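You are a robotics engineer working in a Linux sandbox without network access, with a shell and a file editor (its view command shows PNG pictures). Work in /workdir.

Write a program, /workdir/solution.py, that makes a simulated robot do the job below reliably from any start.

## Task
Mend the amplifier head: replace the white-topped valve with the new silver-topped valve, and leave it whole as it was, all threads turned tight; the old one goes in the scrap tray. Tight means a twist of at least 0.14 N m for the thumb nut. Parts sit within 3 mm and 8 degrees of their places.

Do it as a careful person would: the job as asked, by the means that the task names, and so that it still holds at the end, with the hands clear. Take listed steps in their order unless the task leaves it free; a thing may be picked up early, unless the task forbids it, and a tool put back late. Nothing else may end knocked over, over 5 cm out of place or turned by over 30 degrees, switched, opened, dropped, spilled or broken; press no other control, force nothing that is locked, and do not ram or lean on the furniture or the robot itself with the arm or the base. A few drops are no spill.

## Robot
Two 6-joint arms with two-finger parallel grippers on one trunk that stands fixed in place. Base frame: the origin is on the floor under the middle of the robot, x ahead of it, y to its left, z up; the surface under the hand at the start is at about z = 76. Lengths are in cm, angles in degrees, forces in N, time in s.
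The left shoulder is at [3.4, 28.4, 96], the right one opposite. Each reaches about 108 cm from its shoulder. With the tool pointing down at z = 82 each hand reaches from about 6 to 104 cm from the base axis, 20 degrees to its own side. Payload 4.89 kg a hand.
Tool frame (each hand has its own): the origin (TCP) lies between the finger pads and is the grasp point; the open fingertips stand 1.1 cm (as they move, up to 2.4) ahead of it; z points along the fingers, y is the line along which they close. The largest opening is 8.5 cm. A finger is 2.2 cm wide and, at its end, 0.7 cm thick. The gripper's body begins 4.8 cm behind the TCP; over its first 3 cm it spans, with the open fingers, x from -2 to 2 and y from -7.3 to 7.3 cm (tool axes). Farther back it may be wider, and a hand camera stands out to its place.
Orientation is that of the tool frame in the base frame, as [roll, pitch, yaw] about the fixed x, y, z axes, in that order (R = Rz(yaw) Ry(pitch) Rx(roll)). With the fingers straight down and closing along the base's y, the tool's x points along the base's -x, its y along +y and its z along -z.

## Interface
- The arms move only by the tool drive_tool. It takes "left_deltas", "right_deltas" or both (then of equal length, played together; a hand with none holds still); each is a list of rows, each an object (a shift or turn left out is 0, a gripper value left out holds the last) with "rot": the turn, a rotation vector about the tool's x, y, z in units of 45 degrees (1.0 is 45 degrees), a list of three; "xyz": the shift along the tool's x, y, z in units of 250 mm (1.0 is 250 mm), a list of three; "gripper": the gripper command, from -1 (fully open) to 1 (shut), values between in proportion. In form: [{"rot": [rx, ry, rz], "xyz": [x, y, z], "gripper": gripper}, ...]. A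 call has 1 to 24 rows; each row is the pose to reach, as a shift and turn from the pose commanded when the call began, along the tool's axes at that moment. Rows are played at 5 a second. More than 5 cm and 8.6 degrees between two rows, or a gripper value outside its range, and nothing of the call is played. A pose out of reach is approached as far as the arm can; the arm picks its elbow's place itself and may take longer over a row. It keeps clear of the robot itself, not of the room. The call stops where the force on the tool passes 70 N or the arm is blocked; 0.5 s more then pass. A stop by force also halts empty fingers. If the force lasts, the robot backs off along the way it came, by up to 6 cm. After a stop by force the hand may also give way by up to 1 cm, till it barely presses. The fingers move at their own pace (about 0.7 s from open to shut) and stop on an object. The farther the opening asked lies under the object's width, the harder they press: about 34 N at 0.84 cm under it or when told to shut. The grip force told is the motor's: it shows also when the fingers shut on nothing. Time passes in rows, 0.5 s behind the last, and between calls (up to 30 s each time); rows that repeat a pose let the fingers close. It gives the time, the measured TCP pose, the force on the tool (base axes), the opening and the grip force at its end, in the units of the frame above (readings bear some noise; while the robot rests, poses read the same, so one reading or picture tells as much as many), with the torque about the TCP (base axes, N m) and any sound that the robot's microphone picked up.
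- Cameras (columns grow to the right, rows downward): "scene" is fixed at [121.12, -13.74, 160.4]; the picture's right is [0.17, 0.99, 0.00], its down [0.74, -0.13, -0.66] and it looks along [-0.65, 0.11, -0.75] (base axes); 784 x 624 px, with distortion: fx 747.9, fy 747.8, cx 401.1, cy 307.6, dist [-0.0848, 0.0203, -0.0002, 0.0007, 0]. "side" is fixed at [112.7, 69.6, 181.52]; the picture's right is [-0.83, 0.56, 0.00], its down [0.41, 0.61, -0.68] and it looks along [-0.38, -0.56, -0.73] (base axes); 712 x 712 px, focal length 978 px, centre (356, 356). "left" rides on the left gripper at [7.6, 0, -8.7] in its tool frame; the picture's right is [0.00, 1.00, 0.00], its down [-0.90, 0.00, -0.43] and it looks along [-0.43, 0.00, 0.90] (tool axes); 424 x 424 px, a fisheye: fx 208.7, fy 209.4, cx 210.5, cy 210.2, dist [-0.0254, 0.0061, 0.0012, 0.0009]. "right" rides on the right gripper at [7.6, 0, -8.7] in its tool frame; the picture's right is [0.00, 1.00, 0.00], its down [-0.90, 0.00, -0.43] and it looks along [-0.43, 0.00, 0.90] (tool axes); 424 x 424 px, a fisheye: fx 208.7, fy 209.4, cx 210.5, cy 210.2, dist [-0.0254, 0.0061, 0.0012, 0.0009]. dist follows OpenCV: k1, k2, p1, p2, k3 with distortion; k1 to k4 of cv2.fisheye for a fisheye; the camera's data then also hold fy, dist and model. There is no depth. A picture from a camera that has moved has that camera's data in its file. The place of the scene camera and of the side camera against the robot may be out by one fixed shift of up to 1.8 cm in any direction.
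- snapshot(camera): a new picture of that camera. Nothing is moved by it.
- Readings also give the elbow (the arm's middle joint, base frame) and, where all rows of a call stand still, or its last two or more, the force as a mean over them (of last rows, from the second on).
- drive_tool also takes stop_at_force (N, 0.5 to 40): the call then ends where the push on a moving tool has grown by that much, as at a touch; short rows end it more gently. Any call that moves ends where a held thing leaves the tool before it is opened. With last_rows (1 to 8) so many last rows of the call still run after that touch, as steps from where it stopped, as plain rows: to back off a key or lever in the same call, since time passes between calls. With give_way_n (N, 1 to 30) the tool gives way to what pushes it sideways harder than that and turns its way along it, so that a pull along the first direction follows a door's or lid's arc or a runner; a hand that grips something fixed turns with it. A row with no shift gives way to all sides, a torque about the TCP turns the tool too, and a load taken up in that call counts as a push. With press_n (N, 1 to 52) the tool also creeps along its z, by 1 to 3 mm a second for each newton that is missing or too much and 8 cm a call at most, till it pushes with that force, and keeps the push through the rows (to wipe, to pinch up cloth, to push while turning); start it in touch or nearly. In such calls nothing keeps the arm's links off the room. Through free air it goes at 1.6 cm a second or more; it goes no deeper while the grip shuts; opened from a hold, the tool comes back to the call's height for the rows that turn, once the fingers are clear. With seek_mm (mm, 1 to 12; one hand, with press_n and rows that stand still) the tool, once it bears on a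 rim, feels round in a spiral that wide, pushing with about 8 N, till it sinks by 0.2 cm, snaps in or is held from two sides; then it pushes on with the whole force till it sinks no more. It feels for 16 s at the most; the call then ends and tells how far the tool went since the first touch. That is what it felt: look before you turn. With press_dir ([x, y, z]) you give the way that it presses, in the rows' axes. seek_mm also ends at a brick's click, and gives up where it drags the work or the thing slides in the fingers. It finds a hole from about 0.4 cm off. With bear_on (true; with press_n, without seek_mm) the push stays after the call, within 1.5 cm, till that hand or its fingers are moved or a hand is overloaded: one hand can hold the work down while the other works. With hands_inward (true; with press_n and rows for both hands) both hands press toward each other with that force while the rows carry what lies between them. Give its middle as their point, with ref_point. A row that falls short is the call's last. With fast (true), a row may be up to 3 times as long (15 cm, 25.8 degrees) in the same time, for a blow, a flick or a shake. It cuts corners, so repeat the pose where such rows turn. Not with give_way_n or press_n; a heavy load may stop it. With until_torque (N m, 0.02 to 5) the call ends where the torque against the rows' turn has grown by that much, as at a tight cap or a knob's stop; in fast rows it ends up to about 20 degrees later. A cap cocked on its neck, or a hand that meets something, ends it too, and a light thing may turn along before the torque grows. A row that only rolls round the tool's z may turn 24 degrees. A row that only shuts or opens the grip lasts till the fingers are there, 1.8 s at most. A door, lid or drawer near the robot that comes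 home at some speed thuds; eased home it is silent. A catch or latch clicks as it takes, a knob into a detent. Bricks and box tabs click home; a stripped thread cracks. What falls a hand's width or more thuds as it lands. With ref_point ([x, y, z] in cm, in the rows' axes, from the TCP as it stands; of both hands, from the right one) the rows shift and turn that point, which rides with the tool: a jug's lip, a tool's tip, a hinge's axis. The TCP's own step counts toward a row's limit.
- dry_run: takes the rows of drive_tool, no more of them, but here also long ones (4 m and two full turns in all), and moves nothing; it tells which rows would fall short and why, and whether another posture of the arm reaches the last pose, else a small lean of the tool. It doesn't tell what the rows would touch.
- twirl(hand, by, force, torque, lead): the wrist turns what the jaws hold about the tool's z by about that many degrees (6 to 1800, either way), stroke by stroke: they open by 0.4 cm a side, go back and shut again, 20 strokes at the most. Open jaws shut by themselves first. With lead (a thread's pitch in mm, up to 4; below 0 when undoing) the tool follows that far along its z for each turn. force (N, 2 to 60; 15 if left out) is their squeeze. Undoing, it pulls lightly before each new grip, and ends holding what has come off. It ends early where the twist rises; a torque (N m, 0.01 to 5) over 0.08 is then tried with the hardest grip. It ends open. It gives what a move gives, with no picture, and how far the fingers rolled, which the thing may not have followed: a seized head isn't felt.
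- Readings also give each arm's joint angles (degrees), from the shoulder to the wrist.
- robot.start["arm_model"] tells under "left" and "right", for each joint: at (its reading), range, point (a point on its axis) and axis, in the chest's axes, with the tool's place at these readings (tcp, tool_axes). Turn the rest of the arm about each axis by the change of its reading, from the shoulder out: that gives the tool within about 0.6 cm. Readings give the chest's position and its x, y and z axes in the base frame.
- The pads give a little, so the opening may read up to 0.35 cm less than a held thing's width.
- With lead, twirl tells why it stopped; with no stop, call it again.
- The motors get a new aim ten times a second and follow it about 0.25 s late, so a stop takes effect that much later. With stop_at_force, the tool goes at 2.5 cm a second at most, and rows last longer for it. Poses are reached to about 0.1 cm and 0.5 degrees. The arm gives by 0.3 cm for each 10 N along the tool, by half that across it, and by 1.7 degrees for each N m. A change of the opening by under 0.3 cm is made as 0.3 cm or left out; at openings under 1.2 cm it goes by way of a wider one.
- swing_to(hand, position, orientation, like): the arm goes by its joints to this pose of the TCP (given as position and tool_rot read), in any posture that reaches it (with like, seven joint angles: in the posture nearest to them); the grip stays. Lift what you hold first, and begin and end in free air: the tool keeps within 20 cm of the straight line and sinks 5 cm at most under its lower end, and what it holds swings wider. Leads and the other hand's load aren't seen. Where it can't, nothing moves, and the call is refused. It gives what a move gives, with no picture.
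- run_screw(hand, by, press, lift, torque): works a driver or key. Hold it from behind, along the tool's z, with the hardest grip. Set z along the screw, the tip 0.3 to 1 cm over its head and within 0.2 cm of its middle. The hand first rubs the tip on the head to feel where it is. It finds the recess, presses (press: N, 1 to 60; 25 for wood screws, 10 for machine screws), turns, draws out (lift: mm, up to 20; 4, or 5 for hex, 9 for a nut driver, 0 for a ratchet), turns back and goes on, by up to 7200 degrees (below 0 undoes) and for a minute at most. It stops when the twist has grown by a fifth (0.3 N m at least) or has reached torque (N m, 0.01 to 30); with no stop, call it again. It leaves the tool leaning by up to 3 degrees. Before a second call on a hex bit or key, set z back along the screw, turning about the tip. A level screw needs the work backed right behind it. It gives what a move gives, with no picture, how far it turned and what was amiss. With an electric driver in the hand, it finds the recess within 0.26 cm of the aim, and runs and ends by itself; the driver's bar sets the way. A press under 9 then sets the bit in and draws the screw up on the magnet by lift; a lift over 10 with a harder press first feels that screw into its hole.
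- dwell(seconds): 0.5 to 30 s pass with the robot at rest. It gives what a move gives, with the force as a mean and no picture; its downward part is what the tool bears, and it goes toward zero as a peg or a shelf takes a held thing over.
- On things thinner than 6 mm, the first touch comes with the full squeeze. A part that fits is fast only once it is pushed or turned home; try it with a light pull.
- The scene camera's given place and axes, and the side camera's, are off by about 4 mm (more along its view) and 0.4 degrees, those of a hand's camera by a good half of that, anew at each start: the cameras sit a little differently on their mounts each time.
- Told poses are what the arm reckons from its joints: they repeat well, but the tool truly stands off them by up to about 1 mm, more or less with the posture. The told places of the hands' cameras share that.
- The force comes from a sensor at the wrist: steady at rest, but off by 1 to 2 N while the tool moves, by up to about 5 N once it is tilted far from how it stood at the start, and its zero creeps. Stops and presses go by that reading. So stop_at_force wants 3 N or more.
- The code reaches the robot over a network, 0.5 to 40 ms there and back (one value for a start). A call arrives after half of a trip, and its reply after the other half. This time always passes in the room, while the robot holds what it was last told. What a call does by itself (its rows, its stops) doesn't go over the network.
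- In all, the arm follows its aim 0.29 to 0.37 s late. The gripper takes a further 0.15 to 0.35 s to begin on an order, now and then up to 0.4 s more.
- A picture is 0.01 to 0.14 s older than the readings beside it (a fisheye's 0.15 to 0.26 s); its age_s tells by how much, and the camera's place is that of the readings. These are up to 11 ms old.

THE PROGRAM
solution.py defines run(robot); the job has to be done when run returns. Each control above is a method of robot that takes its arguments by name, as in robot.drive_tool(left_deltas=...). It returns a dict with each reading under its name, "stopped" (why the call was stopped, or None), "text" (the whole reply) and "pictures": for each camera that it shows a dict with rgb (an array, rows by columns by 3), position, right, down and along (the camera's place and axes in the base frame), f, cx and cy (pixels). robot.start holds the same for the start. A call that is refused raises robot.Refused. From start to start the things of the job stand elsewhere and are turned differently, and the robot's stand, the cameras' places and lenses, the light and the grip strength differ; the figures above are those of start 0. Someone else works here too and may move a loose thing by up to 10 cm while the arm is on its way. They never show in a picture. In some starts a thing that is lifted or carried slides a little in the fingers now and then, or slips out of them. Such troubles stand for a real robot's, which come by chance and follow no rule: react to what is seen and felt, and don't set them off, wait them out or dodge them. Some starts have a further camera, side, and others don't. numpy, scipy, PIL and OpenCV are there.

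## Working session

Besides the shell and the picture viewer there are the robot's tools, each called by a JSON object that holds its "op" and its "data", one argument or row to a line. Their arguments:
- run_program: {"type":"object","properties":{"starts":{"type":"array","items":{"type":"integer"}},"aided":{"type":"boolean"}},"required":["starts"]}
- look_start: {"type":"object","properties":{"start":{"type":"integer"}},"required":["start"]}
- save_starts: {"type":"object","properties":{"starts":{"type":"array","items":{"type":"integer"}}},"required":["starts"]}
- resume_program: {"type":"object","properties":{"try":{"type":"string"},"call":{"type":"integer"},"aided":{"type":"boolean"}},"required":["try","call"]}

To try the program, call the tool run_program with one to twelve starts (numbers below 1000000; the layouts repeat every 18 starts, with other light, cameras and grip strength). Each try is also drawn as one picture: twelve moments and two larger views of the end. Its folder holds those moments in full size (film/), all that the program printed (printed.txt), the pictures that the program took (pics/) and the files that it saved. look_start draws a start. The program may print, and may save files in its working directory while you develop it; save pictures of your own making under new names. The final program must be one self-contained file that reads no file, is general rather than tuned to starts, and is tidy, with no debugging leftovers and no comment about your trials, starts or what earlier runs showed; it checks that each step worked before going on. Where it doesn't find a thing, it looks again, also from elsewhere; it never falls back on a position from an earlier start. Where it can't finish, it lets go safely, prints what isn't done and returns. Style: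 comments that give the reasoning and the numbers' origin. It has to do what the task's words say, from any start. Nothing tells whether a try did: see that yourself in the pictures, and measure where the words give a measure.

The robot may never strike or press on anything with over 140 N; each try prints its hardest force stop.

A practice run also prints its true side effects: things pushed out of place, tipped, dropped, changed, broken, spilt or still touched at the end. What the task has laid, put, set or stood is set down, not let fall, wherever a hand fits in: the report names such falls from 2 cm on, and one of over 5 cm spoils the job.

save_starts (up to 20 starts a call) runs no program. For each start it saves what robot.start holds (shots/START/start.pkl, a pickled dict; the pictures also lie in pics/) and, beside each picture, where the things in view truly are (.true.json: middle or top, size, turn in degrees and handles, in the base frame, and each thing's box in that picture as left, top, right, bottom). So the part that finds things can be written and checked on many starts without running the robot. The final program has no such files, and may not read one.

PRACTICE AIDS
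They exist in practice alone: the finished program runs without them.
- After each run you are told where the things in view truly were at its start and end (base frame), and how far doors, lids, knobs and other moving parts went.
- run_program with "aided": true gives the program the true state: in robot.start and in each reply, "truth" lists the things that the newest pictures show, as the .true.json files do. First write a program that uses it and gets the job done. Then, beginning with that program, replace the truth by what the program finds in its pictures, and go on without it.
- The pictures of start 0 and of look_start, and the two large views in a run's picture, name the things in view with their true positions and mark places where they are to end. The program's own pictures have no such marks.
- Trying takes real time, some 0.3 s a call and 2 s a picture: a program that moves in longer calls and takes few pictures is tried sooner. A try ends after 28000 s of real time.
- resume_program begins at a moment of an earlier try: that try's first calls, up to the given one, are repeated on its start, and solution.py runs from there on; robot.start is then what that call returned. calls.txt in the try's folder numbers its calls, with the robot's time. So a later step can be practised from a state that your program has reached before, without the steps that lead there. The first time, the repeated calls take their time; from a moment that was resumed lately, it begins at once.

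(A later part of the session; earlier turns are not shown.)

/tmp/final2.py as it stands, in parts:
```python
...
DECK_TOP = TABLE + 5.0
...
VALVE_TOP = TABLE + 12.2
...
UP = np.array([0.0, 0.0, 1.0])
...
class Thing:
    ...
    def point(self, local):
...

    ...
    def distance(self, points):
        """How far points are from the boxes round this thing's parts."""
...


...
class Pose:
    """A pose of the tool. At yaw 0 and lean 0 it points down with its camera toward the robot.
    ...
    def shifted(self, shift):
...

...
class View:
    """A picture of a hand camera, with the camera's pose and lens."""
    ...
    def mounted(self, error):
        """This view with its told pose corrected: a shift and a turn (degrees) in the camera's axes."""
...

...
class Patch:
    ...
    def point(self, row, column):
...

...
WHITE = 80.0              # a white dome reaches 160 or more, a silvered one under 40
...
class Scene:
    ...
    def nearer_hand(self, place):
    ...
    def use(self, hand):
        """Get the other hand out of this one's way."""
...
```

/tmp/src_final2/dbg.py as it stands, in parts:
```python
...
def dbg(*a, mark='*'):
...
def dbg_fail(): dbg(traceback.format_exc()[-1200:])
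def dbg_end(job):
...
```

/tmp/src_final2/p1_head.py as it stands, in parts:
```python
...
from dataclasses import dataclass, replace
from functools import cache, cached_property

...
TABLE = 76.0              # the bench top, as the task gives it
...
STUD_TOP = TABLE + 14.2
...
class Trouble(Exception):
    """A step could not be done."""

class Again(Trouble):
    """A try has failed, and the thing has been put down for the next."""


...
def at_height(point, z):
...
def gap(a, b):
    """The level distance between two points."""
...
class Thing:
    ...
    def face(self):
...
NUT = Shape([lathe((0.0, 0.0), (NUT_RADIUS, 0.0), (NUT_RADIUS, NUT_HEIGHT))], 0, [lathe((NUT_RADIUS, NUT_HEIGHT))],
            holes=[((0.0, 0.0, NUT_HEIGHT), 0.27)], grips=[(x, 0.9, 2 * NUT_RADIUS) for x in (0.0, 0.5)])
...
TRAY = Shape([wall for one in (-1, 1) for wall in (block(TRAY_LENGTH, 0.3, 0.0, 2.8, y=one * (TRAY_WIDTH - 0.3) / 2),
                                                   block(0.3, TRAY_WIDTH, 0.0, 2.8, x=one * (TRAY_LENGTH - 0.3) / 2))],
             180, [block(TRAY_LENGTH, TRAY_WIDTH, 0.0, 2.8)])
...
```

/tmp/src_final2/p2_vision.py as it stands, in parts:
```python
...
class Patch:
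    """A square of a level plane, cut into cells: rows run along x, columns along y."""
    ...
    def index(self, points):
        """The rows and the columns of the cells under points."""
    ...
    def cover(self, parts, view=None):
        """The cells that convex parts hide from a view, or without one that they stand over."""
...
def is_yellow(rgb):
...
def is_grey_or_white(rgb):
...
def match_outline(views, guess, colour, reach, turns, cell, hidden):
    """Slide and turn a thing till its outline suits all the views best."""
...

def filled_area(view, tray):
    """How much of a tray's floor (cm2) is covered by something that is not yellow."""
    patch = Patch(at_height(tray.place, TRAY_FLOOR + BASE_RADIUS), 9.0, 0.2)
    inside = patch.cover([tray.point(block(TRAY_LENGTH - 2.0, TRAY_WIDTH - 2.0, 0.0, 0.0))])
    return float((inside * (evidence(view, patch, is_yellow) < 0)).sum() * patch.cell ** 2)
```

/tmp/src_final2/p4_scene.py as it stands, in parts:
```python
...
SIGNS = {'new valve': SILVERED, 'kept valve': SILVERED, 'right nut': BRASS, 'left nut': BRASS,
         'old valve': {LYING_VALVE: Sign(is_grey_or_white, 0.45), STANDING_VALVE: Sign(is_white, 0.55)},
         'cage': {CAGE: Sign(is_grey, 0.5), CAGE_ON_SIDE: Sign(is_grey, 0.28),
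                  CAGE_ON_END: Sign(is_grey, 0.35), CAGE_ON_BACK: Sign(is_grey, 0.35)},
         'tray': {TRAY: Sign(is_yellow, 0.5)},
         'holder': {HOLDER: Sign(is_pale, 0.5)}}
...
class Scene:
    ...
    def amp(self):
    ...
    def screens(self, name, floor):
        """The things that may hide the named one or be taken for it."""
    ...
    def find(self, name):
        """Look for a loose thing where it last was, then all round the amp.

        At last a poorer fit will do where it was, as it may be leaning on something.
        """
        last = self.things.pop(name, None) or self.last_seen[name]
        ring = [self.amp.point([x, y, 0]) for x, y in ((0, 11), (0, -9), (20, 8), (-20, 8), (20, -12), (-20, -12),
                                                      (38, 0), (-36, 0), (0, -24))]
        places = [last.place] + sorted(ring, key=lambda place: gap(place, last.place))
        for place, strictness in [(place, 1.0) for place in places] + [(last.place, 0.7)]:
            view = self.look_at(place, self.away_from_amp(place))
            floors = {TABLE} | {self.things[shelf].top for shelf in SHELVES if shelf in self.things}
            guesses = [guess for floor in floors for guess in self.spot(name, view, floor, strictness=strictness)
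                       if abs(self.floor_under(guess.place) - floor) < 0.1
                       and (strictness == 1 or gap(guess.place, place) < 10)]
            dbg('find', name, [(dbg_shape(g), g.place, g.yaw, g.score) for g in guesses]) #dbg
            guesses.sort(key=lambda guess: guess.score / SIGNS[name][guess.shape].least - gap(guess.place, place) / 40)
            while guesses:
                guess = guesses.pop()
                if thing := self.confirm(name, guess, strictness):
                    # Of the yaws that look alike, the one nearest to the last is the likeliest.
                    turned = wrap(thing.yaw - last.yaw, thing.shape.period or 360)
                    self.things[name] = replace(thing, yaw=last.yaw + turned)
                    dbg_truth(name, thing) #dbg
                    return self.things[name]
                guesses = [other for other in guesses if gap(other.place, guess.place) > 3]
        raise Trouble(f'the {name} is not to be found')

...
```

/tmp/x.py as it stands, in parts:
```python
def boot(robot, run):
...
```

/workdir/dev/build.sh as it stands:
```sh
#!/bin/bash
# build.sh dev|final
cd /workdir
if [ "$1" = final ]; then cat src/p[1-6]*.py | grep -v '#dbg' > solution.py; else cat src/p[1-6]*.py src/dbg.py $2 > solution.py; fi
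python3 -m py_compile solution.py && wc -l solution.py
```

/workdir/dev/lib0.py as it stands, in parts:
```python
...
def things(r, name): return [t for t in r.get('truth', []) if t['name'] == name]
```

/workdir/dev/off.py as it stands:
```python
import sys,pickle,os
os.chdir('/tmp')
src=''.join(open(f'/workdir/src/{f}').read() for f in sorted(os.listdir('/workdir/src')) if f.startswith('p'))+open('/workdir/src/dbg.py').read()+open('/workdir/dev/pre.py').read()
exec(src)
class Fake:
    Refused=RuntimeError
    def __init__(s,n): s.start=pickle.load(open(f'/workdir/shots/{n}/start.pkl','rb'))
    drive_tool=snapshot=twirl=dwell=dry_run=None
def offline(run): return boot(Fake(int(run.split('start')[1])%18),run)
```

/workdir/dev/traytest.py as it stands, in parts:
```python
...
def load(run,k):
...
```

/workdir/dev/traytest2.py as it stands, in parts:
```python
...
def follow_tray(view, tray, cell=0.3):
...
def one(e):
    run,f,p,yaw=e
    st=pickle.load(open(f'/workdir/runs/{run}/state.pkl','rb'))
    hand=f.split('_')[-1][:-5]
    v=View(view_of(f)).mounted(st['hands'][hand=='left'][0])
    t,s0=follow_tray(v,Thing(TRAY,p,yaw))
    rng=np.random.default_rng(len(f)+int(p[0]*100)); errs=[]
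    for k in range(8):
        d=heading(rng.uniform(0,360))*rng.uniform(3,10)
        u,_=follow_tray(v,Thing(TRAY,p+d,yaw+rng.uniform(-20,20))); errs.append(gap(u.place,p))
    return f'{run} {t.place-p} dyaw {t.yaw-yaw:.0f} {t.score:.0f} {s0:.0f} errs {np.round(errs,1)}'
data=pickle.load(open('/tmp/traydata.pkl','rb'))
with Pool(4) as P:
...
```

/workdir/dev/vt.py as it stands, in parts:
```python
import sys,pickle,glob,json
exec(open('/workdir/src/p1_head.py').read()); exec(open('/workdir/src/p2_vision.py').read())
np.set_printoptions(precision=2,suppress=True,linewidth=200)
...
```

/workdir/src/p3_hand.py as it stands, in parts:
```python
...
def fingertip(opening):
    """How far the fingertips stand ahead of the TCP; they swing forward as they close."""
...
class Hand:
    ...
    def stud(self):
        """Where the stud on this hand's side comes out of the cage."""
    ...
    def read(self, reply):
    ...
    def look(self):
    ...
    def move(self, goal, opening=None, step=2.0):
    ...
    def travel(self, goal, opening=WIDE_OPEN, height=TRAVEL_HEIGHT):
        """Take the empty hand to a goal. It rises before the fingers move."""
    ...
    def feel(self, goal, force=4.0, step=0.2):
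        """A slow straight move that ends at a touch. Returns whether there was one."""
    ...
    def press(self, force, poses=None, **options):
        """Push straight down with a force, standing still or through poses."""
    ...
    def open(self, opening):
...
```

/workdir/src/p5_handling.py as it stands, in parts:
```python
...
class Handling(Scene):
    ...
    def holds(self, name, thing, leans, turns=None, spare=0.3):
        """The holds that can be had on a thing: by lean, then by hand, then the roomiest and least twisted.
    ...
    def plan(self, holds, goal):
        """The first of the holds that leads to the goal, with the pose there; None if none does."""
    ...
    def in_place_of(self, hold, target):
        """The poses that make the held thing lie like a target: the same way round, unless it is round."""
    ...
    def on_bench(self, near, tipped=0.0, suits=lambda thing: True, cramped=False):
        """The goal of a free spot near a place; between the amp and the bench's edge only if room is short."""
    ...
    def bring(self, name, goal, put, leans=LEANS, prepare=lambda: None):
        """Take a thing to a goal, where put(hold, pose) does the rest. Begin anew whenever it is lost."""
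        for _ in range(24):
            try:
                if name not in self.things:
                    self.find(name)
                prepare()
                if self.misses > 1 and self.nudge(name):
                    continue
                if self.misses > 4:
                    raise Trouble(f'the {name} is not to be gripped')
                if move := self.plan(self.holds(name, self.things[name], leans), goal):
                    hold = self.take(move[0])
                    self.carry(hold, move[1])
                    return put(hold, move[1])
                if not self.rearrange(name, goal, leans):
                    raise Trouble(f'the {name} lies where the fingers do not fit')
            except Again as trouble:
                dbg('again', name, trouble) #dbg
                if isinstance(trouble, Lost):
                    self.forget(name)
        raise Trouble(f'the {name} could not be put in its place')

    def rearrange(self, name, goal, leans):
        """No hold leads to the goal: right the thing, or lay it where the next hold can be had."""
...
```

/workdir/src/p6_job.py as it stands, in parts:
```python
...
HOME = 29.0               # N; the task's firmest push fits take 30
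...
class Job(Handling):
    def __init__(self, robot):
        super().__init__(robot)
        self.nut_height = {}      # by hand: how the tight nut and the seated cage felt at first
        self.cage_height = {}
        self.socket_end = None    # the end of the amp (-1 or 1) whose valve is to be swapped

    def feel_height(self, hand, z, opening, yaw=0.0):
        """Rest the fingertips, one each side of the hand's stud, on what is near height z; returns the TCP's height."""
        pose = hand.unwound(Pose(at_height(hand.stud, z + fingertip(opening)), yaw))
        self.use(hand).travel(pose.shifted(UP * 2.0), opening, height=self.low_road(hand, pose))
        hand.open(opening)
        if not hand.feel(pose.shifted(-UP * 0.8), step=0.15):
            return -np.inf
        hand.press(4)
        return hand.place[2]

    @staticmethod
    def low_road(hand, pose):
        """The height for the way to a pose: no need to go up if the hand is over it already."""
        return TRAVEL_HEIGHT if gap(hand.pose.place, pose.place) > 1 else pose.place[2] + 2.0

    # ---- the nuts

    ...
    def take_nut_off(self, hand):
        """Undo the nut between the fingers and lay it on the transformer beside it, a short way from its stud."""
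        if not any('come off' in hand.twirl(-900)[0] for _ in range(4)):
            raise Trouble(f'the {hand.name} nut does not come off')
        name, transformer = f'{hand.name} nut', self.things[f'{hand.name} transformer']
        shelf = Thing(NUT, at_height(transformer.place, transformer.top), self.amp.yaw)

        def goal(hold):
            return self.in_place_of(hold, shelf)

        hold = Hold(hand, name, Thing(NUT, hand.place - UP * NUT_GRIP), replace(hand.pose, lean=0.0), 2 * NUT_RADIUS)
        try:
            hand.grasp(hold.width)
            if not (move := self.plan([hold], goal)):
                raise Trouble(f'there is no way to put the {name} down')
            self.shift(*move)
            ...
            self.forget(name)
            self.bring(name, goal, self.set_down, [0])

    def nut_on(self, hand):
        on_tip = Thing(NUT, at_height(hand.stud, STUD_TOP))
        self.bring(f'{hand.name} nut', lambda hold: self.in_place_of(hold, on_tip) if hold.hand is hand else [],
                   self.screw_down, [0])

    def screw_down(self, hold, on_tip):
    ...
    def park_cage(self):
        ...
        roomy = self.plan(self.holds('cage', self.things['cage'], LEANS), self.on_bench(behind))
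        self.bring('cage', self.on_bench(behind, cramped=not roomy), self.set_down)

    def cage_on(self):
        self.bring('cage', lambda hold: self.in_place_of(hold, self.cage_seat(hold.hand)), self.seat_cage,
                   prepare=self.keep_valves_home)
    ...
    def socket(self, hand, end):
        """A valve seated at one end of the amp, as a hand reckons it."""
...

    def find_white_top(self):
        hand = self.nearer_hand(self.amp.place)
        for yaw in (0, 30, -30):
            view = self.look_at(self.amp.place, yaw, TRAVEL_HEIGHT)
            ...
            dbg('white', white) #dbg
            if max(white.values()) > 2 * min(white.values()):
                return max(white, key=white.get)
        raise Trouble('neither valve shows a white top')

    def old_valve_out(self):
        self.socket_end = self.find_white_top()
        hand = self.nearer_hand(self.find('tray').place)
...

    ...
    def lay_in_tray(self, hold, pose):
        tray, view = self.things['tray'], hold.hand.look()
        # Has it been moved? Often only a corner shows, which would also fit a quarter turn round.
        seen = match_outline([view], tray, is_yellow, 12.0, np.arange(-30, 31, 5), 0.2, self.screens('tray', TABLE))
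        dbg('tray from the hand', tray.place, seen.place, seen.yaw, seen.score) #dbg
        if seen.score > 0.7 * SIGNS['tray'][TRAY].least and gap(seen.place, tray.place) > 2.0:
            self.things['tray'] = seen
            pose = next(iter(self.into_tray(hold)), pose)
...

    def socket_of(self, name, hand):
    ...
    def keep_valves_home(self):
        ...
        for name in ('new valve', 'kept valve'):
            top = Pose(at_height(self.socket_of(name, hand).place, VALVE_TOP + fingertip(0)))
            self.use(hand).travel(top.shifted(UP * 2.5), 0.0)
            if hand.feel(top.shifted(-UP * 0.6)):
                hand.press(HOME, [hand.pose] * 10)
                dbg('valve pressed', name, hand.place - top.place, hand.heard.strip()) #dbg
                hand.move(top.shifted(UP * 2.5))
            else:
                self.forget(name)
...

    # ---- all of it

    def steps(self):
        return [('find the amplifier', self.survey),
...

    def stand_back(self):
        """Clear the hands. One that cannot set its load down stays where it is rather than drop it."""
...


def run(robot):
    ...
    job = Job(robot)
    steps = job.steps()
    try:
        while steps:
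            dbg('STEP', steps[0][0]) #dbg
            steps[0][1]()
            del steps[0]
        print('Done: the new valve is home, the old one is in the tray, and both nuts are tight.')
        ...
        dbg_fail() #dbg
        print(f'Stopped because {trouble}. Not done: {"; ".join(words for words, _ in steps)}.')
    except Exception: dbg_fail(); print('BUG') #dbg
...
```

```bash
cd /workdir; cp -r src /tmp/src_076; python3 - <<'E'
import re
def sub(f,a,b,n=1):
    s=open(f).read(); assert s.count(a)==n,(f,a,s.count(a)); open(f,'w').write(s.replace(a,b))
sub('src/p1_head.py','from functools import cache, cached_property','from functools import cache, cached_property, partial')
sub('src/p1_head.py','''class Again(Trouble):''','''class Stuck(Trouble):
    """A thing is not to be found, or not to be had where it lies."""


class Again(Trouble):''')
sub('src/p2_vision.py','''def filled_area(view, tray):''','''def follow_tray(view, tray):
    """The tray near its last place, as a loaded hand sees it; its score is the yellow area (cm2) that it covers.

    Fingers and valve hide most of its outline. They are grey, so here grey counts neither for nor against.
    """
    centre, cell, turns = at_height(tray.place, tray.top - 1.0), 0.3, np.arange(-30, 31, 5)
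    spots, stencil = Patch(tray.place, 12.0, cell).points, Patch(centre, 12.0, cell)     # it is moved by 10 cm at most
    colours = view.colours(Patch(centre, 24.0, cell).points)
    votes = (is_yellow(colours) * (is_grey_or_white(colours) < 0)).astype(np.float32)
    masks = (stencil.cover(replace(tray, yaw=tray.yaw + change).face(), view) for change in turns)
    scores = np.array([cv2.matchTemplate(votes, mask, cv2.TM_CCORR) for mask in masks]) * cell ** 2
    scores -= 0.5 * np.linalg.norm(spots - tray.place, axis=-1)                          # in doubt it has stayed
    k, row, column = np.unravel_index(scores.argmax(), scores.shape)
    return Thing(TRAY, spots[row, column], tray.yaw + turns[k], float(scores.max()))


def filled_area(view, tray):''')
sub('src/p4_scene.py',"raise Trouble(f'the {name} is not to be found')","raise Stuck(f'the {name} is not to be found')")
sub('src/p5_handling.py',"raise Trouble(f'the {name} is not to be gripped')","raise Stuck(f'the {name} is not to be gripped')")
sub('src/p5_handling.py',"raise Trouble(f'the {name} lies where the fingers do not fit')","raise Stuck(f'the {name} lies where the fingers do not fit')")
sub('src/p5_handling.py',"raise Trouble(f'the {name} could not be put in its place')","raise Stuck(f'the {name} could not be put in its place')")
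sub('src/p5_handling.py','''Begin anew whenever it is lost."""
''','''Begin anew whenever it is lost."""
        self.misses = 0
''')
f='src/p6_job.py'
sub(f,'''        tray, view = self.things['tray'], hold.hand.look()
        # Has it been moved? Often only a corner shows, which would also fit a quarter turn round.
        seen = match_outline([view], tray, is_yellow, 12.0, np.arange(-30, 31, 5), 0.2, self.screens('tray', TABLE))
        dbg('tray from the hand', tray.place, seen.place, seen.yaw, seen.score) #dbg
        if seen.score > 0.7 * SIGNS['tray'][TRAY].least and gap(seen.place, tray.place) > 2.0:
''','''        tray = self.things['tray']
        seen = follow_tray(hold.hand.look(), tray)
        dbg('tray from the hand', tray.place, seen.place, seen.yaw, seen.score) #dbg
        if seen.score > 15.0 and gap(seen.place, tray.place) > 1.5:      # moved; right under the hand 40 to 100 cm2 show
''')
sub(f,'''        self.socket_end = None    # the end of the amp (-1 or 1) whose valve is to be swapped
''','''        self.socket_end = None    # the end of the amp (-1 or 1) whose valve is to be swapped
        self.strays = set()       # the nuts that have slipped and are to be gathered once the cage is off
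        self.reopened = False
        self.to_do = [('find the amplifier', self.survey),
                      ('find the new valve', partial(self.find, 'new valve')),
                      *self.undoing(self.left, self.right),
                      ('take the cage off', self.cage_off),
                      ('put the old valve in the scrap tray', self.old_valve_out),
                      ('push the new valve home', partial(self.valve_in, 'new valve')),
                      *self.closing(self.left, self.right)]

    def undoing(self, *hands):
        return [(f'undo the {hand.name} nut', partial(self.nut_off, hand)) for hand in hands]

    def closing(self, *hands):
        return [('put the cage on', self.cage_on),
                *((f'tighten the {hand.name} nut', partial(self.nut_on, hand)) for hand in hands)]
''')
sub(f,'''        """Undo the nut between the fingers and lay it on the transformer beside it, a short way from its stud."""
''','''        """Undo the nut between the fingers and lay it on its shelf."""
''')
sub(f,'''        name, transformer = f'{hand.name} nut', self.things[f'{hand.name} transformer']
        shelf = Thing(NUT, at_height(transformer.place, transformer.top), self.amp.yaw)

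        def goal(hold):
            return self.in_place_of(hold, shelf)

''','''        name = f'{hand.name} nut'
''')
sub(f,"self.plan([hold], goal)","self.plan([hold], self.onto_shelf)")
sub(f,'''            self.bring(name, goal, self.set_down, [0])

    def nut_on(self, hand):
        on_tip = Thing(NUT, at_height(hand.stud, STUD_TOP))
        self.bring(f'{hand.name} nut', lambda hold: self.in_place_of(hold, on_tip) if hold.hand is hand else [],
                   self.screw_down, [0])
''','''            self.gather(name)

    def onto_shelf(self, hold):
        """A nut waits on the transformer beside its stud, as that is the shortest way."""
        transformer = self.things[hold.name.replace('nut', 'transformer')]
        return self.in_place_of(hold, Thing(NUT, at_height(transformer.place, transformer.top), self.amp.yaw))

    def gather(self, name):
        """Bring a nut that has slipped to its shelf. If it is not to be had, it may lie in the cage or close by it."""
        self.strays.discard(name)
        try:
            self.bring(name, self.onto_shelf, self.set_down, [0])
        except Stuck:
            dbg_fail() #dbg
            self.strays.add(name)

    def nut_on(self, hand):
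        name, on_tip = f'{hand.name} nut', Thing(NUT, at_height(hand.stud, STUD_TOP))
        try:
            self.bring(name, lambda hold: self.in_place_of(hold, on_tip) if hold.hand is hand else [],
                       self.screw_down, [0])
        except Stuck:
            if self.reopened or name in self.strays:
                raise
            dbg_fail() #dbg
            self.reopened = True
            self.strays.add(name)
            # The left nut goes on first, so it has to come off again if the right one has strayed.
            other, done_up = (self.left, [self.left]) if hand is self.right else (self.right, [])
            self.to_do[1:] = [*self.undoing(*done_up), ('take the cage off again', self.park_cage),
                              *self.closing(other, hand)]
''')
sub(f,'''        self.bring('cage', self.on_bench(behind, cramped=not roomy), self.set_down)
''','''        self.bring('cage', self.on_bench(behind, cramped=not roomy), self.set_down)
        for name in sorted(self.strays):
            self.gather(name)
''')
s=open(f).read()
i=s.index('    def steps(self):'); j=s.index('    def stand_back')
s=s[:i]+s[j:]
s=s.replace("    # ---- all of it\n","    # ---- at the end\n")
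s=s.replace("    steps = job.steps()\n","").replace("while steps:","while job.to_do:").replace("dbg('STEP', steps[0][0])","dbg('STEP', job.to_do[0][0])").replace("steps[0][1]()","job.to_do[0][1]()").replace("del steps[0]","del job.to_do[0]").replace("for words, _ in steps)","for words, _ in job.to_do)")
open(f,'w').write(s)
E
tail -32 src/p6_job.py; awk 'length>120 && !/#dbg/' src/p*.py; grep -n "609\|61[0-9] " runs/076_start185/log.txt | sed -n 1,12p | cut -c1-170; grep -c . runs/076_start185/calls.txt; grep -n "1488\.\|1489\.\|149[0-9]\." runs/076_start185/calls.txt | cut -c1-200; head -3 runs/076_start185/calls.txt
```

```text
                dbg('valve pressed', name, hand.place - top.place, hand.heard.strip()) #dbg
                hand.move(top.shifted(UP * 2.5))
            else:
                self.forget(name)
                self.valve_in(name)
        self.right.heard = self.left.heard = ''

    # ---- at the end

    def stand_back(self):
        """Clear the hands. One that cannot set its load down stays where it is rather than drop it."""
        for hand in self.hands:
            with contextlib.suppress(Trouble, hand.robot.Refused):
                hand.let_go()
                hand.travel(hand.rest)


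def run(robot):
    dbg_start(robot) #dbg
    job = Job(robot)
    try:
        while job.to_do:
            dbg('STEP', job.to_do[0][0]) #dbg
            job.to_do[0][1]()
            del job.to_do[0]
        print('Done: the new valve is home, the old one is in the tray, and both nuts are tight.')
    except (Trouble, robot.Refused) as trouble:
        dbg_fail() #dbg
        print(f'Stopped because {trouble}. Not done: {"; ".join(words for words, _ in job.to_do)}.')
    except Exception: dbg_fail(); print('BUG') #dbg
    job.stand_back()
    dbg_end(job) #dbg
        if seen.score > 15.0 and gap(seen.place, tray.place) > 1.5:      # moved; right under the hand 40 to 100 cm2 show
310: 273 [609] r 3x [ 67.   -24.41  82.92] 27 -24 err [-0.05 -0.01 -0.  ] o=None w=2.72 gf=35.5 f=[1.7, -1.1, 0.5] m=0.12 stop_at_force=6.00  
707:!609 [1488] r 5x [73.57 -5.57 94.19] 90 0 err [ 0.03 -0.   -0.01] o=None w=0.0 gf=28.7 f=[1.3, 0.2, 0.7] m=-0.01  stopped in row 5 (right hand)=the held thing left th
708:*609 [1488] LOST right [73.6  -5.57 94.18] 0.00
709:*609 [1488] again right nut it has slipped out of the fingers
710: 610 [1490] r 4x [73.6  -5.57 94.18] 90 0 err [0.   0.01 0.01] o=None w=0.0 gf=28.6 f=[1.1, -0.1, 0.8] m=0.0   
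711: 611 [1492] r 2x [73.6  -5.57 94.18] 90 0 err [0.   0.01 0.01] o=3.8000000000000003 w=3.79 gf=0.1 f=[1.2, 0.0, 0.6] m=-0.01   
712: 612 [1493] r 4x [73.6  -5.57 96.18] 90 0 err [0.03 0.01 0.03] o=None w=3.79 gf=0.0 f=[1.6, 0.1, 0.6] m=-0.01   
713: 613 [1494] r 2x [73.6  -5.57 99.18] 90 0 err [0.   0.03 0.  ] o=None w=3.79 gf=0.0 f=[1.3, 0.1, 0.1] m=-0.01   
714: 614 [1498] r 13x [ 72.1   -5.57 102.  ] 169 0 err [-0.02  0.03  0.02] o=8.5 w=8.53 gf=0.1 f=[2.0, 0.4, 0.5] m=-0.04   
715: 615 [1499] r 2x [ 72.1   -5.57 102.  ] 169 0 err [-0.01  0.02  0.01] o=None w=8.53 gf=0.1 f=[1.9, 0.3, 0.4] m=-0.01   
716: 616 [1499] snap right
717:*616 [1499] find right nut ((NUT [ 94.36 -16.83  76.  ] 0.00 0.61) (NUT_ON_RIM [99.59 -7.16 76.  ] 90.71 0.70) (NUT_ON_RIM [ 94.93 -16.54  76.  ] -8.00 0.63) (NUT_ON_
796
609:609 1488.4 s drive_tool
610:610 1489.9 s drive_tool
611:611 1491.6 s drive_tool
612:612 1493.1 s drive_tool
613:613 1494.2 s drive_tool
614:614 1497.5 s drive_tool
615:615 1498.6 s drive_tool
616:616 1498.6 s snapshot
1 2.1 s drive_tool
2 4.2 s drive_tool
3 5.3 s drive_tool
```

```bash
cd /workdir; sed -i "s/# moved; right under the hand 40 to 100 cm2 show/# moved; under the hand, 40 cm2 or more show/; s/> 1.5:      # moved/> 1.5:     # moved/" src/p6_job.py
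cat >> dev/pre.py <<'E'
def first_views(job, run):
    import glob, json
    from PIL import Image
    fs=sorted((f for f in glob.glob(f'/workdir/runs/{run}/pics/*.json') if not f.split('/')[-1].startswith('000') and 'true' not in f),key=lambda f:int(f.split('/')[-1].split('_')[0]))
    n=open(f'/workdir/runs/{run}/log.txt').read().split(' edge ')[0].count('] snap ')
    views=[]
    for f in fs[n-14:n]:
        d=json.load(open(f)); d['rgb']=np.array(Image.open(f[:-5]+'.png').convert('RGB'))
        views.append(View(d).mounted(job.hands['left' in f.split('/')[-1]].mount))
    job.at_first=views, job.screens(None, TABLE)
def closed_state(job):
    job.things['new valve']=job.socket_of('new valve',job.left); job.things['kept valve']=job.socket_of('kept valve',job.left)
def work(job):
    try:
        while job.to_do:
            dbg('STEP', job.to_do[0][0]); job.to_do[0][1](); del job.to_do[0]
        print('done')
    except Exception as e: dbg_fail(); print('FAIL',repr(e),[w for w,_ in job.to_do])
    job.stand_back(); dbg_end(job)
E
cat dev/pre.py > /tmp/x.py; cat >> /tmp/x.py <<'E'
def run(robot):
    R='076_start185'
    job=boot(robot,R); first_views(job,R); closed_state(job)
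    job.last_seen['right nut']=job.things.pop('right nut')
    job.to_do=job.to_do[-1:]
    real=job.find; state=[0]
    def find(name):
        state[0]+=1
        if state[0]==1: raise Stuck('skip')
        return real(name)
    job.find=find
    work(job)
E
dev/build.sh dev /tmp/x.py
```

```text
1879 solution.py
```

{"op": "resume_program", "data": {
  "try": "076_start185",
  "call": 613
}}

```text
start 185: the program ran to its end; ended at 1991 s after 177 calls; force stops 0; side effects: none; picture: runs/077_start185/film.png
truly, at the start (base frame, cm): valve cage middle [73.5, 0.0, 85.0], turned -90.0 degrees; silver-topped valve middle [73.5, 2.2, 84.2], turned -90.0 degrees; silver-topped valve middle [74.0, 32.5, 77.5], turned -36.0 degrees; thumb nut middle [73.5, 5.4, 89.5], turned -90.0 degrees; thumb nut middle [73.5, -5.4, 89.5], turned -90.0 degrees; white-topped valve middle [73.5, -2.2, 84.2], turned -90.0 degrees; scrap top [66.3, -24.6, 76.4], turned -115.0 degrees; scrap tray middle [66.3, -24.6, 77.4], turned -115.0 degrees; valve holder middle [74.0, 23.5, 77.0], turned -90.0 degrees; amp head middle [72.8, 0.0, 83.1], turned -90.0 degrees
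truly, at the end (base frame, cm): valve cage middle [73.5, -0.1, 85.0], turned -90.0 degrees; silver-topped valve middle [73.5, 2.2, 84.2], turned -79.0 degrees; silver-topped valve middle [73.5, -2.2, 84.2], turned -43.0 degrees; thumb nut middle [73.5, 5.4, 89.5], turned -66.0 degrees; thumb nut middle [74.5, -4.8, 82.0], turned -86.0 degrees; white-topped valve middle [66.4, -24.8, 77.9], turned -63.0 degrees; scrap top [66.3, -24.6, 76.4], turned -115.0 degrees; scrap tray middle [66.3, -24.6, 77.4], turned -115.0 degrees
FAIL Stuck('the right nut lies where the fingers do not fit') ['tighten the right nut']
```

```bash
cd /workdir; dev/lg 077_start185 250; ls runs/077_start185/pics | grep png
```

```text
*0 [0] STEP tighten the right nut
*0 [0] Traceback (most recent call last):
*0 [0] STEP undo the left nut
*5 [1508] nut felt 92.53
!10 [1532] l [73.5   5.38 91.58] o=None w=3.16 gf=0.0 f=[-0.7, 0.2, 0.1] m=0.02 by=-120 fingers rolled=-120.00 strokes=3 
!41 [1635] l [73.49  5.42 92.72] o=None w=2.16 gf=35.8 f=[-0.9, -0.5, -0.4] m=0.0 by=-900 fingers rolled=-360.00 strokes=3 it has come off its thread and is still held
*43 [1636] carry left nut left [73.49  5.42 92.72] -> [74.81 10.12 88.7 ] 89.94 0.00 lowest max 91.64 8
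*48 [1644] set down [0.01 0.01 0.09]
*51 [1648] STEP take the cage off again
*60 [1666] carry cage right [73.5  -0.03 88.5 ] -> [ 84.5 -13.5  83.5] 59.94 0.00 lowest max 92.70 14
*65 [1679] set down [0.08 0.02 0.75]
*72 [1689] find right nut ((NUT_ON_RIM [74.13 -4.67 81.  ] 7.71 0.64) (NUT [ 94.62 -15.78  76.  ] 0.00 0.61) (NUT_ON_RIM [ 94.98 -16.55  76.  ] 168.01 0.62) (NUT_ON_RIM [ 94.82 -24.48  76.  ] 168.49 0.62))
*79 [1705] confirm ((NUT [74.  -5.1 81. ] 0.00 0.52) (NUT_ON_RIM [74.09 -5.   81.  ] 144.83 0.66))
*79 [1705] Traceback (most recent call last):
*79 [1705] STEP put the cage on
*84 [1715] take cage [ 84.5 -13.5  76. ] 59.94 -> [ 84.66 -13.65  76.  ] 59.80 0.88 right 59.94 0
*88 [1723] carry cage right [ 84.66 -13.65  83.5 ] -> [73.56 -0.17 88.5 ] 90.16 0.00 lowest max 92.70 14
*93 [1738] cage touch [ 0.   -0.02  0.29]
*93 [1738] cage seek [ 0.   -0.02  0.29]
*101 [1751] cage end right 0.26
*102 [1757] rubbed -0.02
*108 [1772] cage end left 0.00
*114 [1787] cage end right -0.01
*120 [1802] cage end left -0.02
*120 [1802] STEP tighten the left nut
*126 [1811] take left nut [74.81 10.12 86.15] 272.94 -> [74.77 10.19 86.15] 272.94 0.88 left -87.06 0
*130 [1818] carry left nut left [74.77 10.19 88.7 ] -> [73.47  5.51 92.75] -90.00 0.00 lowest max 91.64 6
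*134 [1826] nut touch [ 0.04 -0.   -0.62]
*134 [1826] nut seek [ 0.04 -0.   -0.62]
!138 [1858] l [73.52  5.4  92.13] o=None w=3.28 gf=0.0 f=[-0.1, -0.1, 0.1] m=0.01 torque=0.22 by=280 fingers rolled=280.00 strokes=3 
!164 [1959] l [73.48  5.4  91.56] o=None w=3.23 gf=0.1 f=[-0.2, -0.6, -0.4] m=0.0 torque=0.22 by=900 fingers rolled=405.00 strokes=5 the twist at the wrist rose to the torque asked for
!165 [1971] l [73.47  5.4  91.56] o=None w=3.16 gf=0.1 f=[-0.5, -0.1, -0.5] m=0.01 torque=0.22 by=900 fingers rolled=0.00 strokes=2 the twist at the wrist rose to the torque asked for
*172 [1983] nut done True -0.01
*173 [1984] STEP tighten the right nut
*175 [1989] Traceback (most recent call last):
*177 [1991] END real 396.66
746_right.png
749_right.png
753_right.png
758_right.png
801_left.png
```

```bash
cd /workdir; python3 - <<'E'
from PIL import Image
o=Image.new('RGB',(1500,500))
for i,n in enumerate((746,749,753)):
    o.paste(Image.open(f'runs/077_start185/pics/{n}_right.png').crop((112,70,312,270)).resize((500,500),Image.LANCZOS),(500*i,0))
o.save('/tmp/t185.png')
E
ls runs/077_start185/pics | head -30; head -3 runs/077_start185/calls.txt; grep -n snap runs/077_start185/calls.txt | tail
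```

```text
746_right.json
746_right.png
749_right.json
749_right.png
753_right.json
753_right.png
758_right.json
758_right.png
801_left.json
801_left.png
1 2.1 s drive_tool
2 4.2 s drive_tool
3 5.3 s drive_tool
497:497 1174.8 s snapshot
501:501 1185.6 s snapshot
506:506 1195.8 s snapshot
549:549 1291.6 s snapshot
602:602 1476.4 s snapshot
685:685 1689.4 s snapshot
688:688 1693.8 s snapshot
692:692 1704.6 s snapshot
697:697 1714.6 s snapshot
739:739 1810.6 s snapshot
```

View /tmp/t185.png

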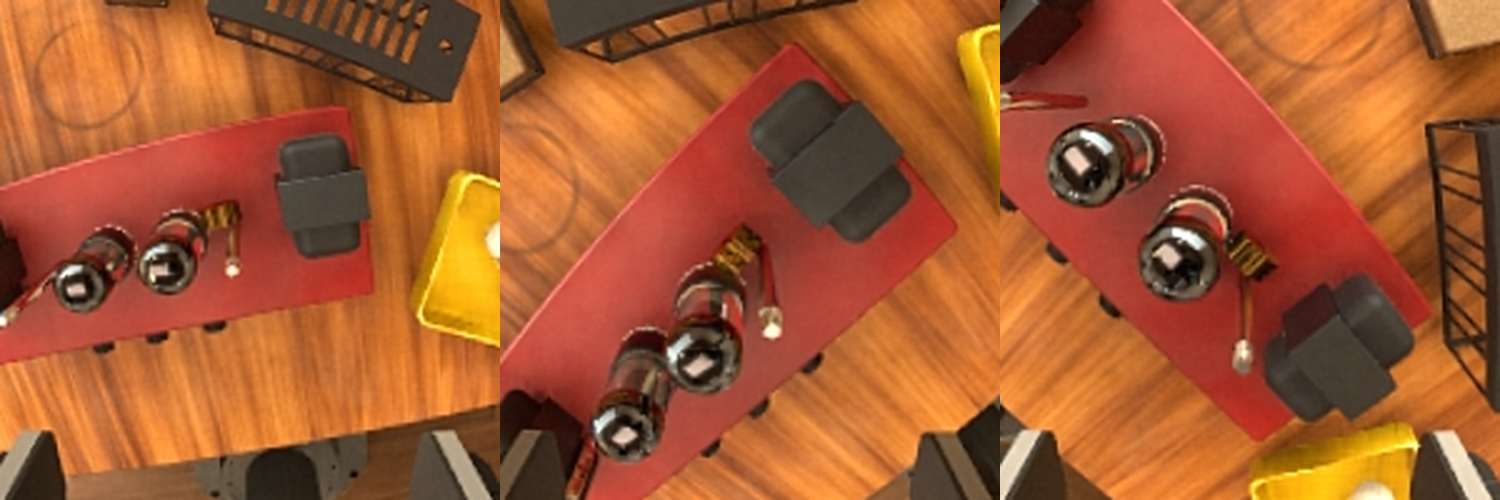

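```bash
cd /workdir; cat > dev/deck.py <<'E'
exec(open('/workdir/dev/off.py').read())
from multiprocessing import Pool
class Moved(Exception): pass
def make(run, cage_on):
    job=offline(run); closed_state(job); job.things.pop('right nut')
    if not cage_on:
        job.things.pop('cage'); job.things['left nut']=Thing(NUT,at_height(job.things['left transformer'].place,job.things['left transformer'].top))
    job.use=lambda h:h
    for h in job.hands:
        h.can_carry=lambda *a:True
        def tr(*a,**k): raise Moved('n')
        h.travel=tr
    def take(hold): raise Moved('g')
    job.take=take
    return job
def cell(a):
    run,cage_on,shape,yaw,x,y=a
    job=make(run,cage_on); shape=globals()[shape]
    t=Thing(shape,at_height(job.amp.point([x,y,0]),DECK_TOP),job.amp.yaw+yaw)
    # impossible places
    for k,o in job.things.items():
        if k=='chassis': continue
        p=t.points
        if 'valve' in k:
            if (np.hypot(*(p-o.place)[:,:2].T)<1.55).any(): return ' '
        elif 'stud' in k:
            if t.distance(o.place+UP*0.5)<0.15: return ' '
        elif (o.distance(p+UP*0.05)<1e-6).any(): return ' '
    job.things['right nut']=t
    try:
        if job.plan(job.holds('right nut',t,[0]),job.onto_shelf): return 'G'
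        job.rearrange('right nut',job.onto_shelf,[0])
    except Moved as m: return m.args[0]
    return '#'
run=sys.argv[1]
with Pool(2) as P:
  for cage_on in ([0] if len(sys.argv)>2 else [1,0]):
    for shape,yaw in (('NUT',0),('NUT_ON_RIM',90)):
        print('cage on' if cage_on else 'cage off',shape,yaw)
        xs=np.arange(-12,0.1,0.8); ys=np.arange(-4.8,4.9,0.8)
        r=P.map(cell,[(run,cage_on,shape,yaw,x,y) for y in ys for x in xs])
        for i in range(len(ys)): print('  ',' '.join(r[i*len(xs):(i+1)*len(xs)]))
        print('  stuck',r.count('#'),'of',len(r)-r.count(' '))
E
time timeout 500 python3 dev/deck.py 076_start185
```

```text
cage on NUT 0
                 g g g G G G G G G
                 # # # g g g g g g
                                  
                                  
                                  
                                  
                                  
                                  
                                  
                                  
   G g g g g g                    
   G G G g g g g g g g g g g g g g
   G G G G G G G G G G G G G G G G
  stuck 3 of 56
cage on NUT_ON_RIM 90
                 # # g g g g g g g
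                 # # # # # # # # #
                                  
                                  
                                  
                                  
                                  
                                  
                                  
   g g g g # #                    
   g g g g # #                    
   g g g g g g g g g g g g g g g g
   g g g g g g g g g g g g g g g g
  stuck 15 of 62
cage off NUT 0
                 g g G G G G G G G
                 g g g G G G G G G
                 # # g g G G G G G
                 # # # # g     g g
                 # # #           #
                                  
                                  
                                  
                 # # #            
               g g # g g       # #
   G G G G G G G G G G G G G G G G
   G G G G G G G G G G G G G G G G
   G G G G G G G G G G G G G G G G
  stuck 16 of 96
cage off NUT_ON_RIM 90
                 n # g g g g g g g
                 # n n g g g g g g
                 # # # g g g g g g
                 # # # # # # # # #
                 # # #            
                 # # #            
                                  
                 # # #            
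                 # # #            
   g g g g g g g g g g g g g g g g
   g g g g g g g g g g g g g g g g
   g g g g g g g g g g g g g g g g
   g g g g g g g g g g g g g g g g
  stuck 26 of 112
real	3m57.147s
user	7m5.256s
sys	0m0.404s
```

```bash
cd /workdir; grep -h "] white -1" runs/0[3-9]*/log.txt | sed 's/.*white -1=//; s/ 1=/ /' | awk '{a=$1>$2?$1:$2; b=$1>$2?$2:$1; print a, b}' | sort -n | awk 'NR<=8{print} {if($2>m)m=$2} END{print "n",NR,"max of min",m}'
cat > dev/filltest.py <<'E'
exec(open('/workdir/dev/off.py').read())
import json,glob
from PIL import Image
def view_of(f):
    d=json.load(open(f)); d['rgb']=np.array(Image.open(f[:-5]+'.png').convert('RGB')); return d
out=[]
for run,f,p,yaw in pickle.load(open('/tmp/traydata.pkl','rb')):
    fs=sorted((g for g in glob.glob(f'/workdir/runs/{run}/pics/*.json') if 'true' not in g),key=lambda g:int(g.split('/')[-1].split('_')[0]))
    st=pickle.load(open(f'/workdir/runs/{run}/state.pkl','rb'))
    i=fs.index(f); r=[]
    for g in (fs[i+1],fs[i-1]):
        hand=g.split('_')[-1][:-5]
        if hand not in ('left','right'): r.append(-1); continue
        r.append(filled_area(View(view_of(g)).mounted(st['hands'][hand=='left'][0]),Thing(TRAY,p,yaw)))
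    out.append((round(r[0],1),round(r[1],1),run))
print(sorted(out)[:10]); print(sorted(out,key=lambda o:-o[1])[:10])
E
python3 dev/filltest.py
```

```text
26.44 8.43
152.67 14.68
153.86 23.15
159.75 10.57
161.97 9.11
162.50 9.78
163.87 13.32
164.20 7.75
n 79 max of min 25.79
[(0.0, 0.0, '076_start177'), (8.0, 39.3, '029_start11'), (8.2, 38.7, '029_start9'), (15.9, 0.0, '063_start149'), (16.3, 0.0, '061_start132'), (16.3, 60.6, '029_start1'), (16.3, 71.2, '034_start42'), (16.4, 0.0, '063_start148'), (16.4, 54.2, '027_start12'), (16.5, 71.7, '034_start52')]
[(18.1, 72.4, '034_start46'), (17.7, 72.4, '034_start53'), (17.8, 72.1, '034_start39'), (17.6, 72.0, '034_start49'), (16.5, 71.7, '034_start52'), (16.3, 71.2, '034_start42'), (17.3, 71.2, '034_start43'), (16.6, 71.0, '034_start48'), (17.1, 70.3, '034_start44'), (17.3, 70.0, '034_start36')]
```

```bash
cd /workdir; python3 - <<'E'
def sub(f,a,b,n=1):
    s=open(f).read(); assert s.count(a)==n,(f,a,s.count(a)); open(f,'w').write(s.replace(a,b))
f='src/p6_job.py'
sub(f,'''    def find_white_top(self):
        hand = self.nearer_hand(self.amp.place)
''','''    def feel_valve(self, hand, valve):
        """Whether the shut fingertips come to rest on a valve's top where it should be."""
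        top = Pose(at_height(valve.place, VALVE_TOP + fingertip(0)))
        self.use(hand).travel(top.shifted(UP * 2.5), 0.0)
        return hand.feel(top.shifted(-UP * 0.6))

    def find_socket_end(self):
        """The end of the amp with the white top, or with the empty socket if a knock has thrown that valve out."""
        hand = self.nearer_hand(self.amp.place)
''')
sub(f,'''            if max(white.values()) > 2 * min(white.values()):
                return max(white, key=white.get)
''','''            if max(white.values()) > max(WHITE, 2 * min(white.values())):
                return max(white, key=white.get)
        for end in (-1, 1):
            if not self.feel_valve(hand, self.socket(hand, end)):
                return end
''')
sub(f,"self.find_white_top()","self.find_socket_end()")
sub(f,'''            top = Pose(at_height(self.socket_of(name, hand).place, VALVE_TOP + fingertip(0)))
            self.use(hand).travel(top.shifted(UP * 2.5), 0.0)
            if hand.feel(top.shifted(-UP * 0.6)):
                hand.press(HOME, [hand.pose] * 10)
                dbg('valve pressed', name, hand.place - top.place, hand.heard.strip()) #dbg
                hand.move(top.shifted(UP * 2.5))
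''','''            if self.feel_valve(hand, self.socket_of(name, hand)):
                hand.press(HOME, [hand.pose] * 10)
                dbg('valve pressed', name, hand.place, hand.heard.strip()) #dbg
                hand.move(hand.pose.shifted(UP * 2.5))
''')
E
sed -n '/def keep_valves_home/,/heard = ..$/p' src/p6_job.py; awk 'length>120 && !/#dbg/' src/p*.py; dev/build.sh dev
```

```text
    def keep_valves_home(self):
        """A knock has loosened a valve, but which? Press on each with the shut fingertips."""
        if not self.valve_popped():
            return
        if self.things['cage'].place[2] > TABLE + 1.0:
            self.park_cage()
        hand = self.nearer_hand(self.amp.place)
        for name in ('new valve', 'kept valve'):
            if self.feel_valve(hand, self.socket_of(name, hand)):
                hand.press(HOME, [hand.pose] * 10)
                dbg('valve pressed', name, hand.place, hand.heard.strip()) #dbg
                hand.move(hand.pose.shifted(UP * 2.5))
            else:
                self.forget(name)
                self.valve_in(name)
        self.right.heard = self.left.heard = ''
1824 solution.py
```

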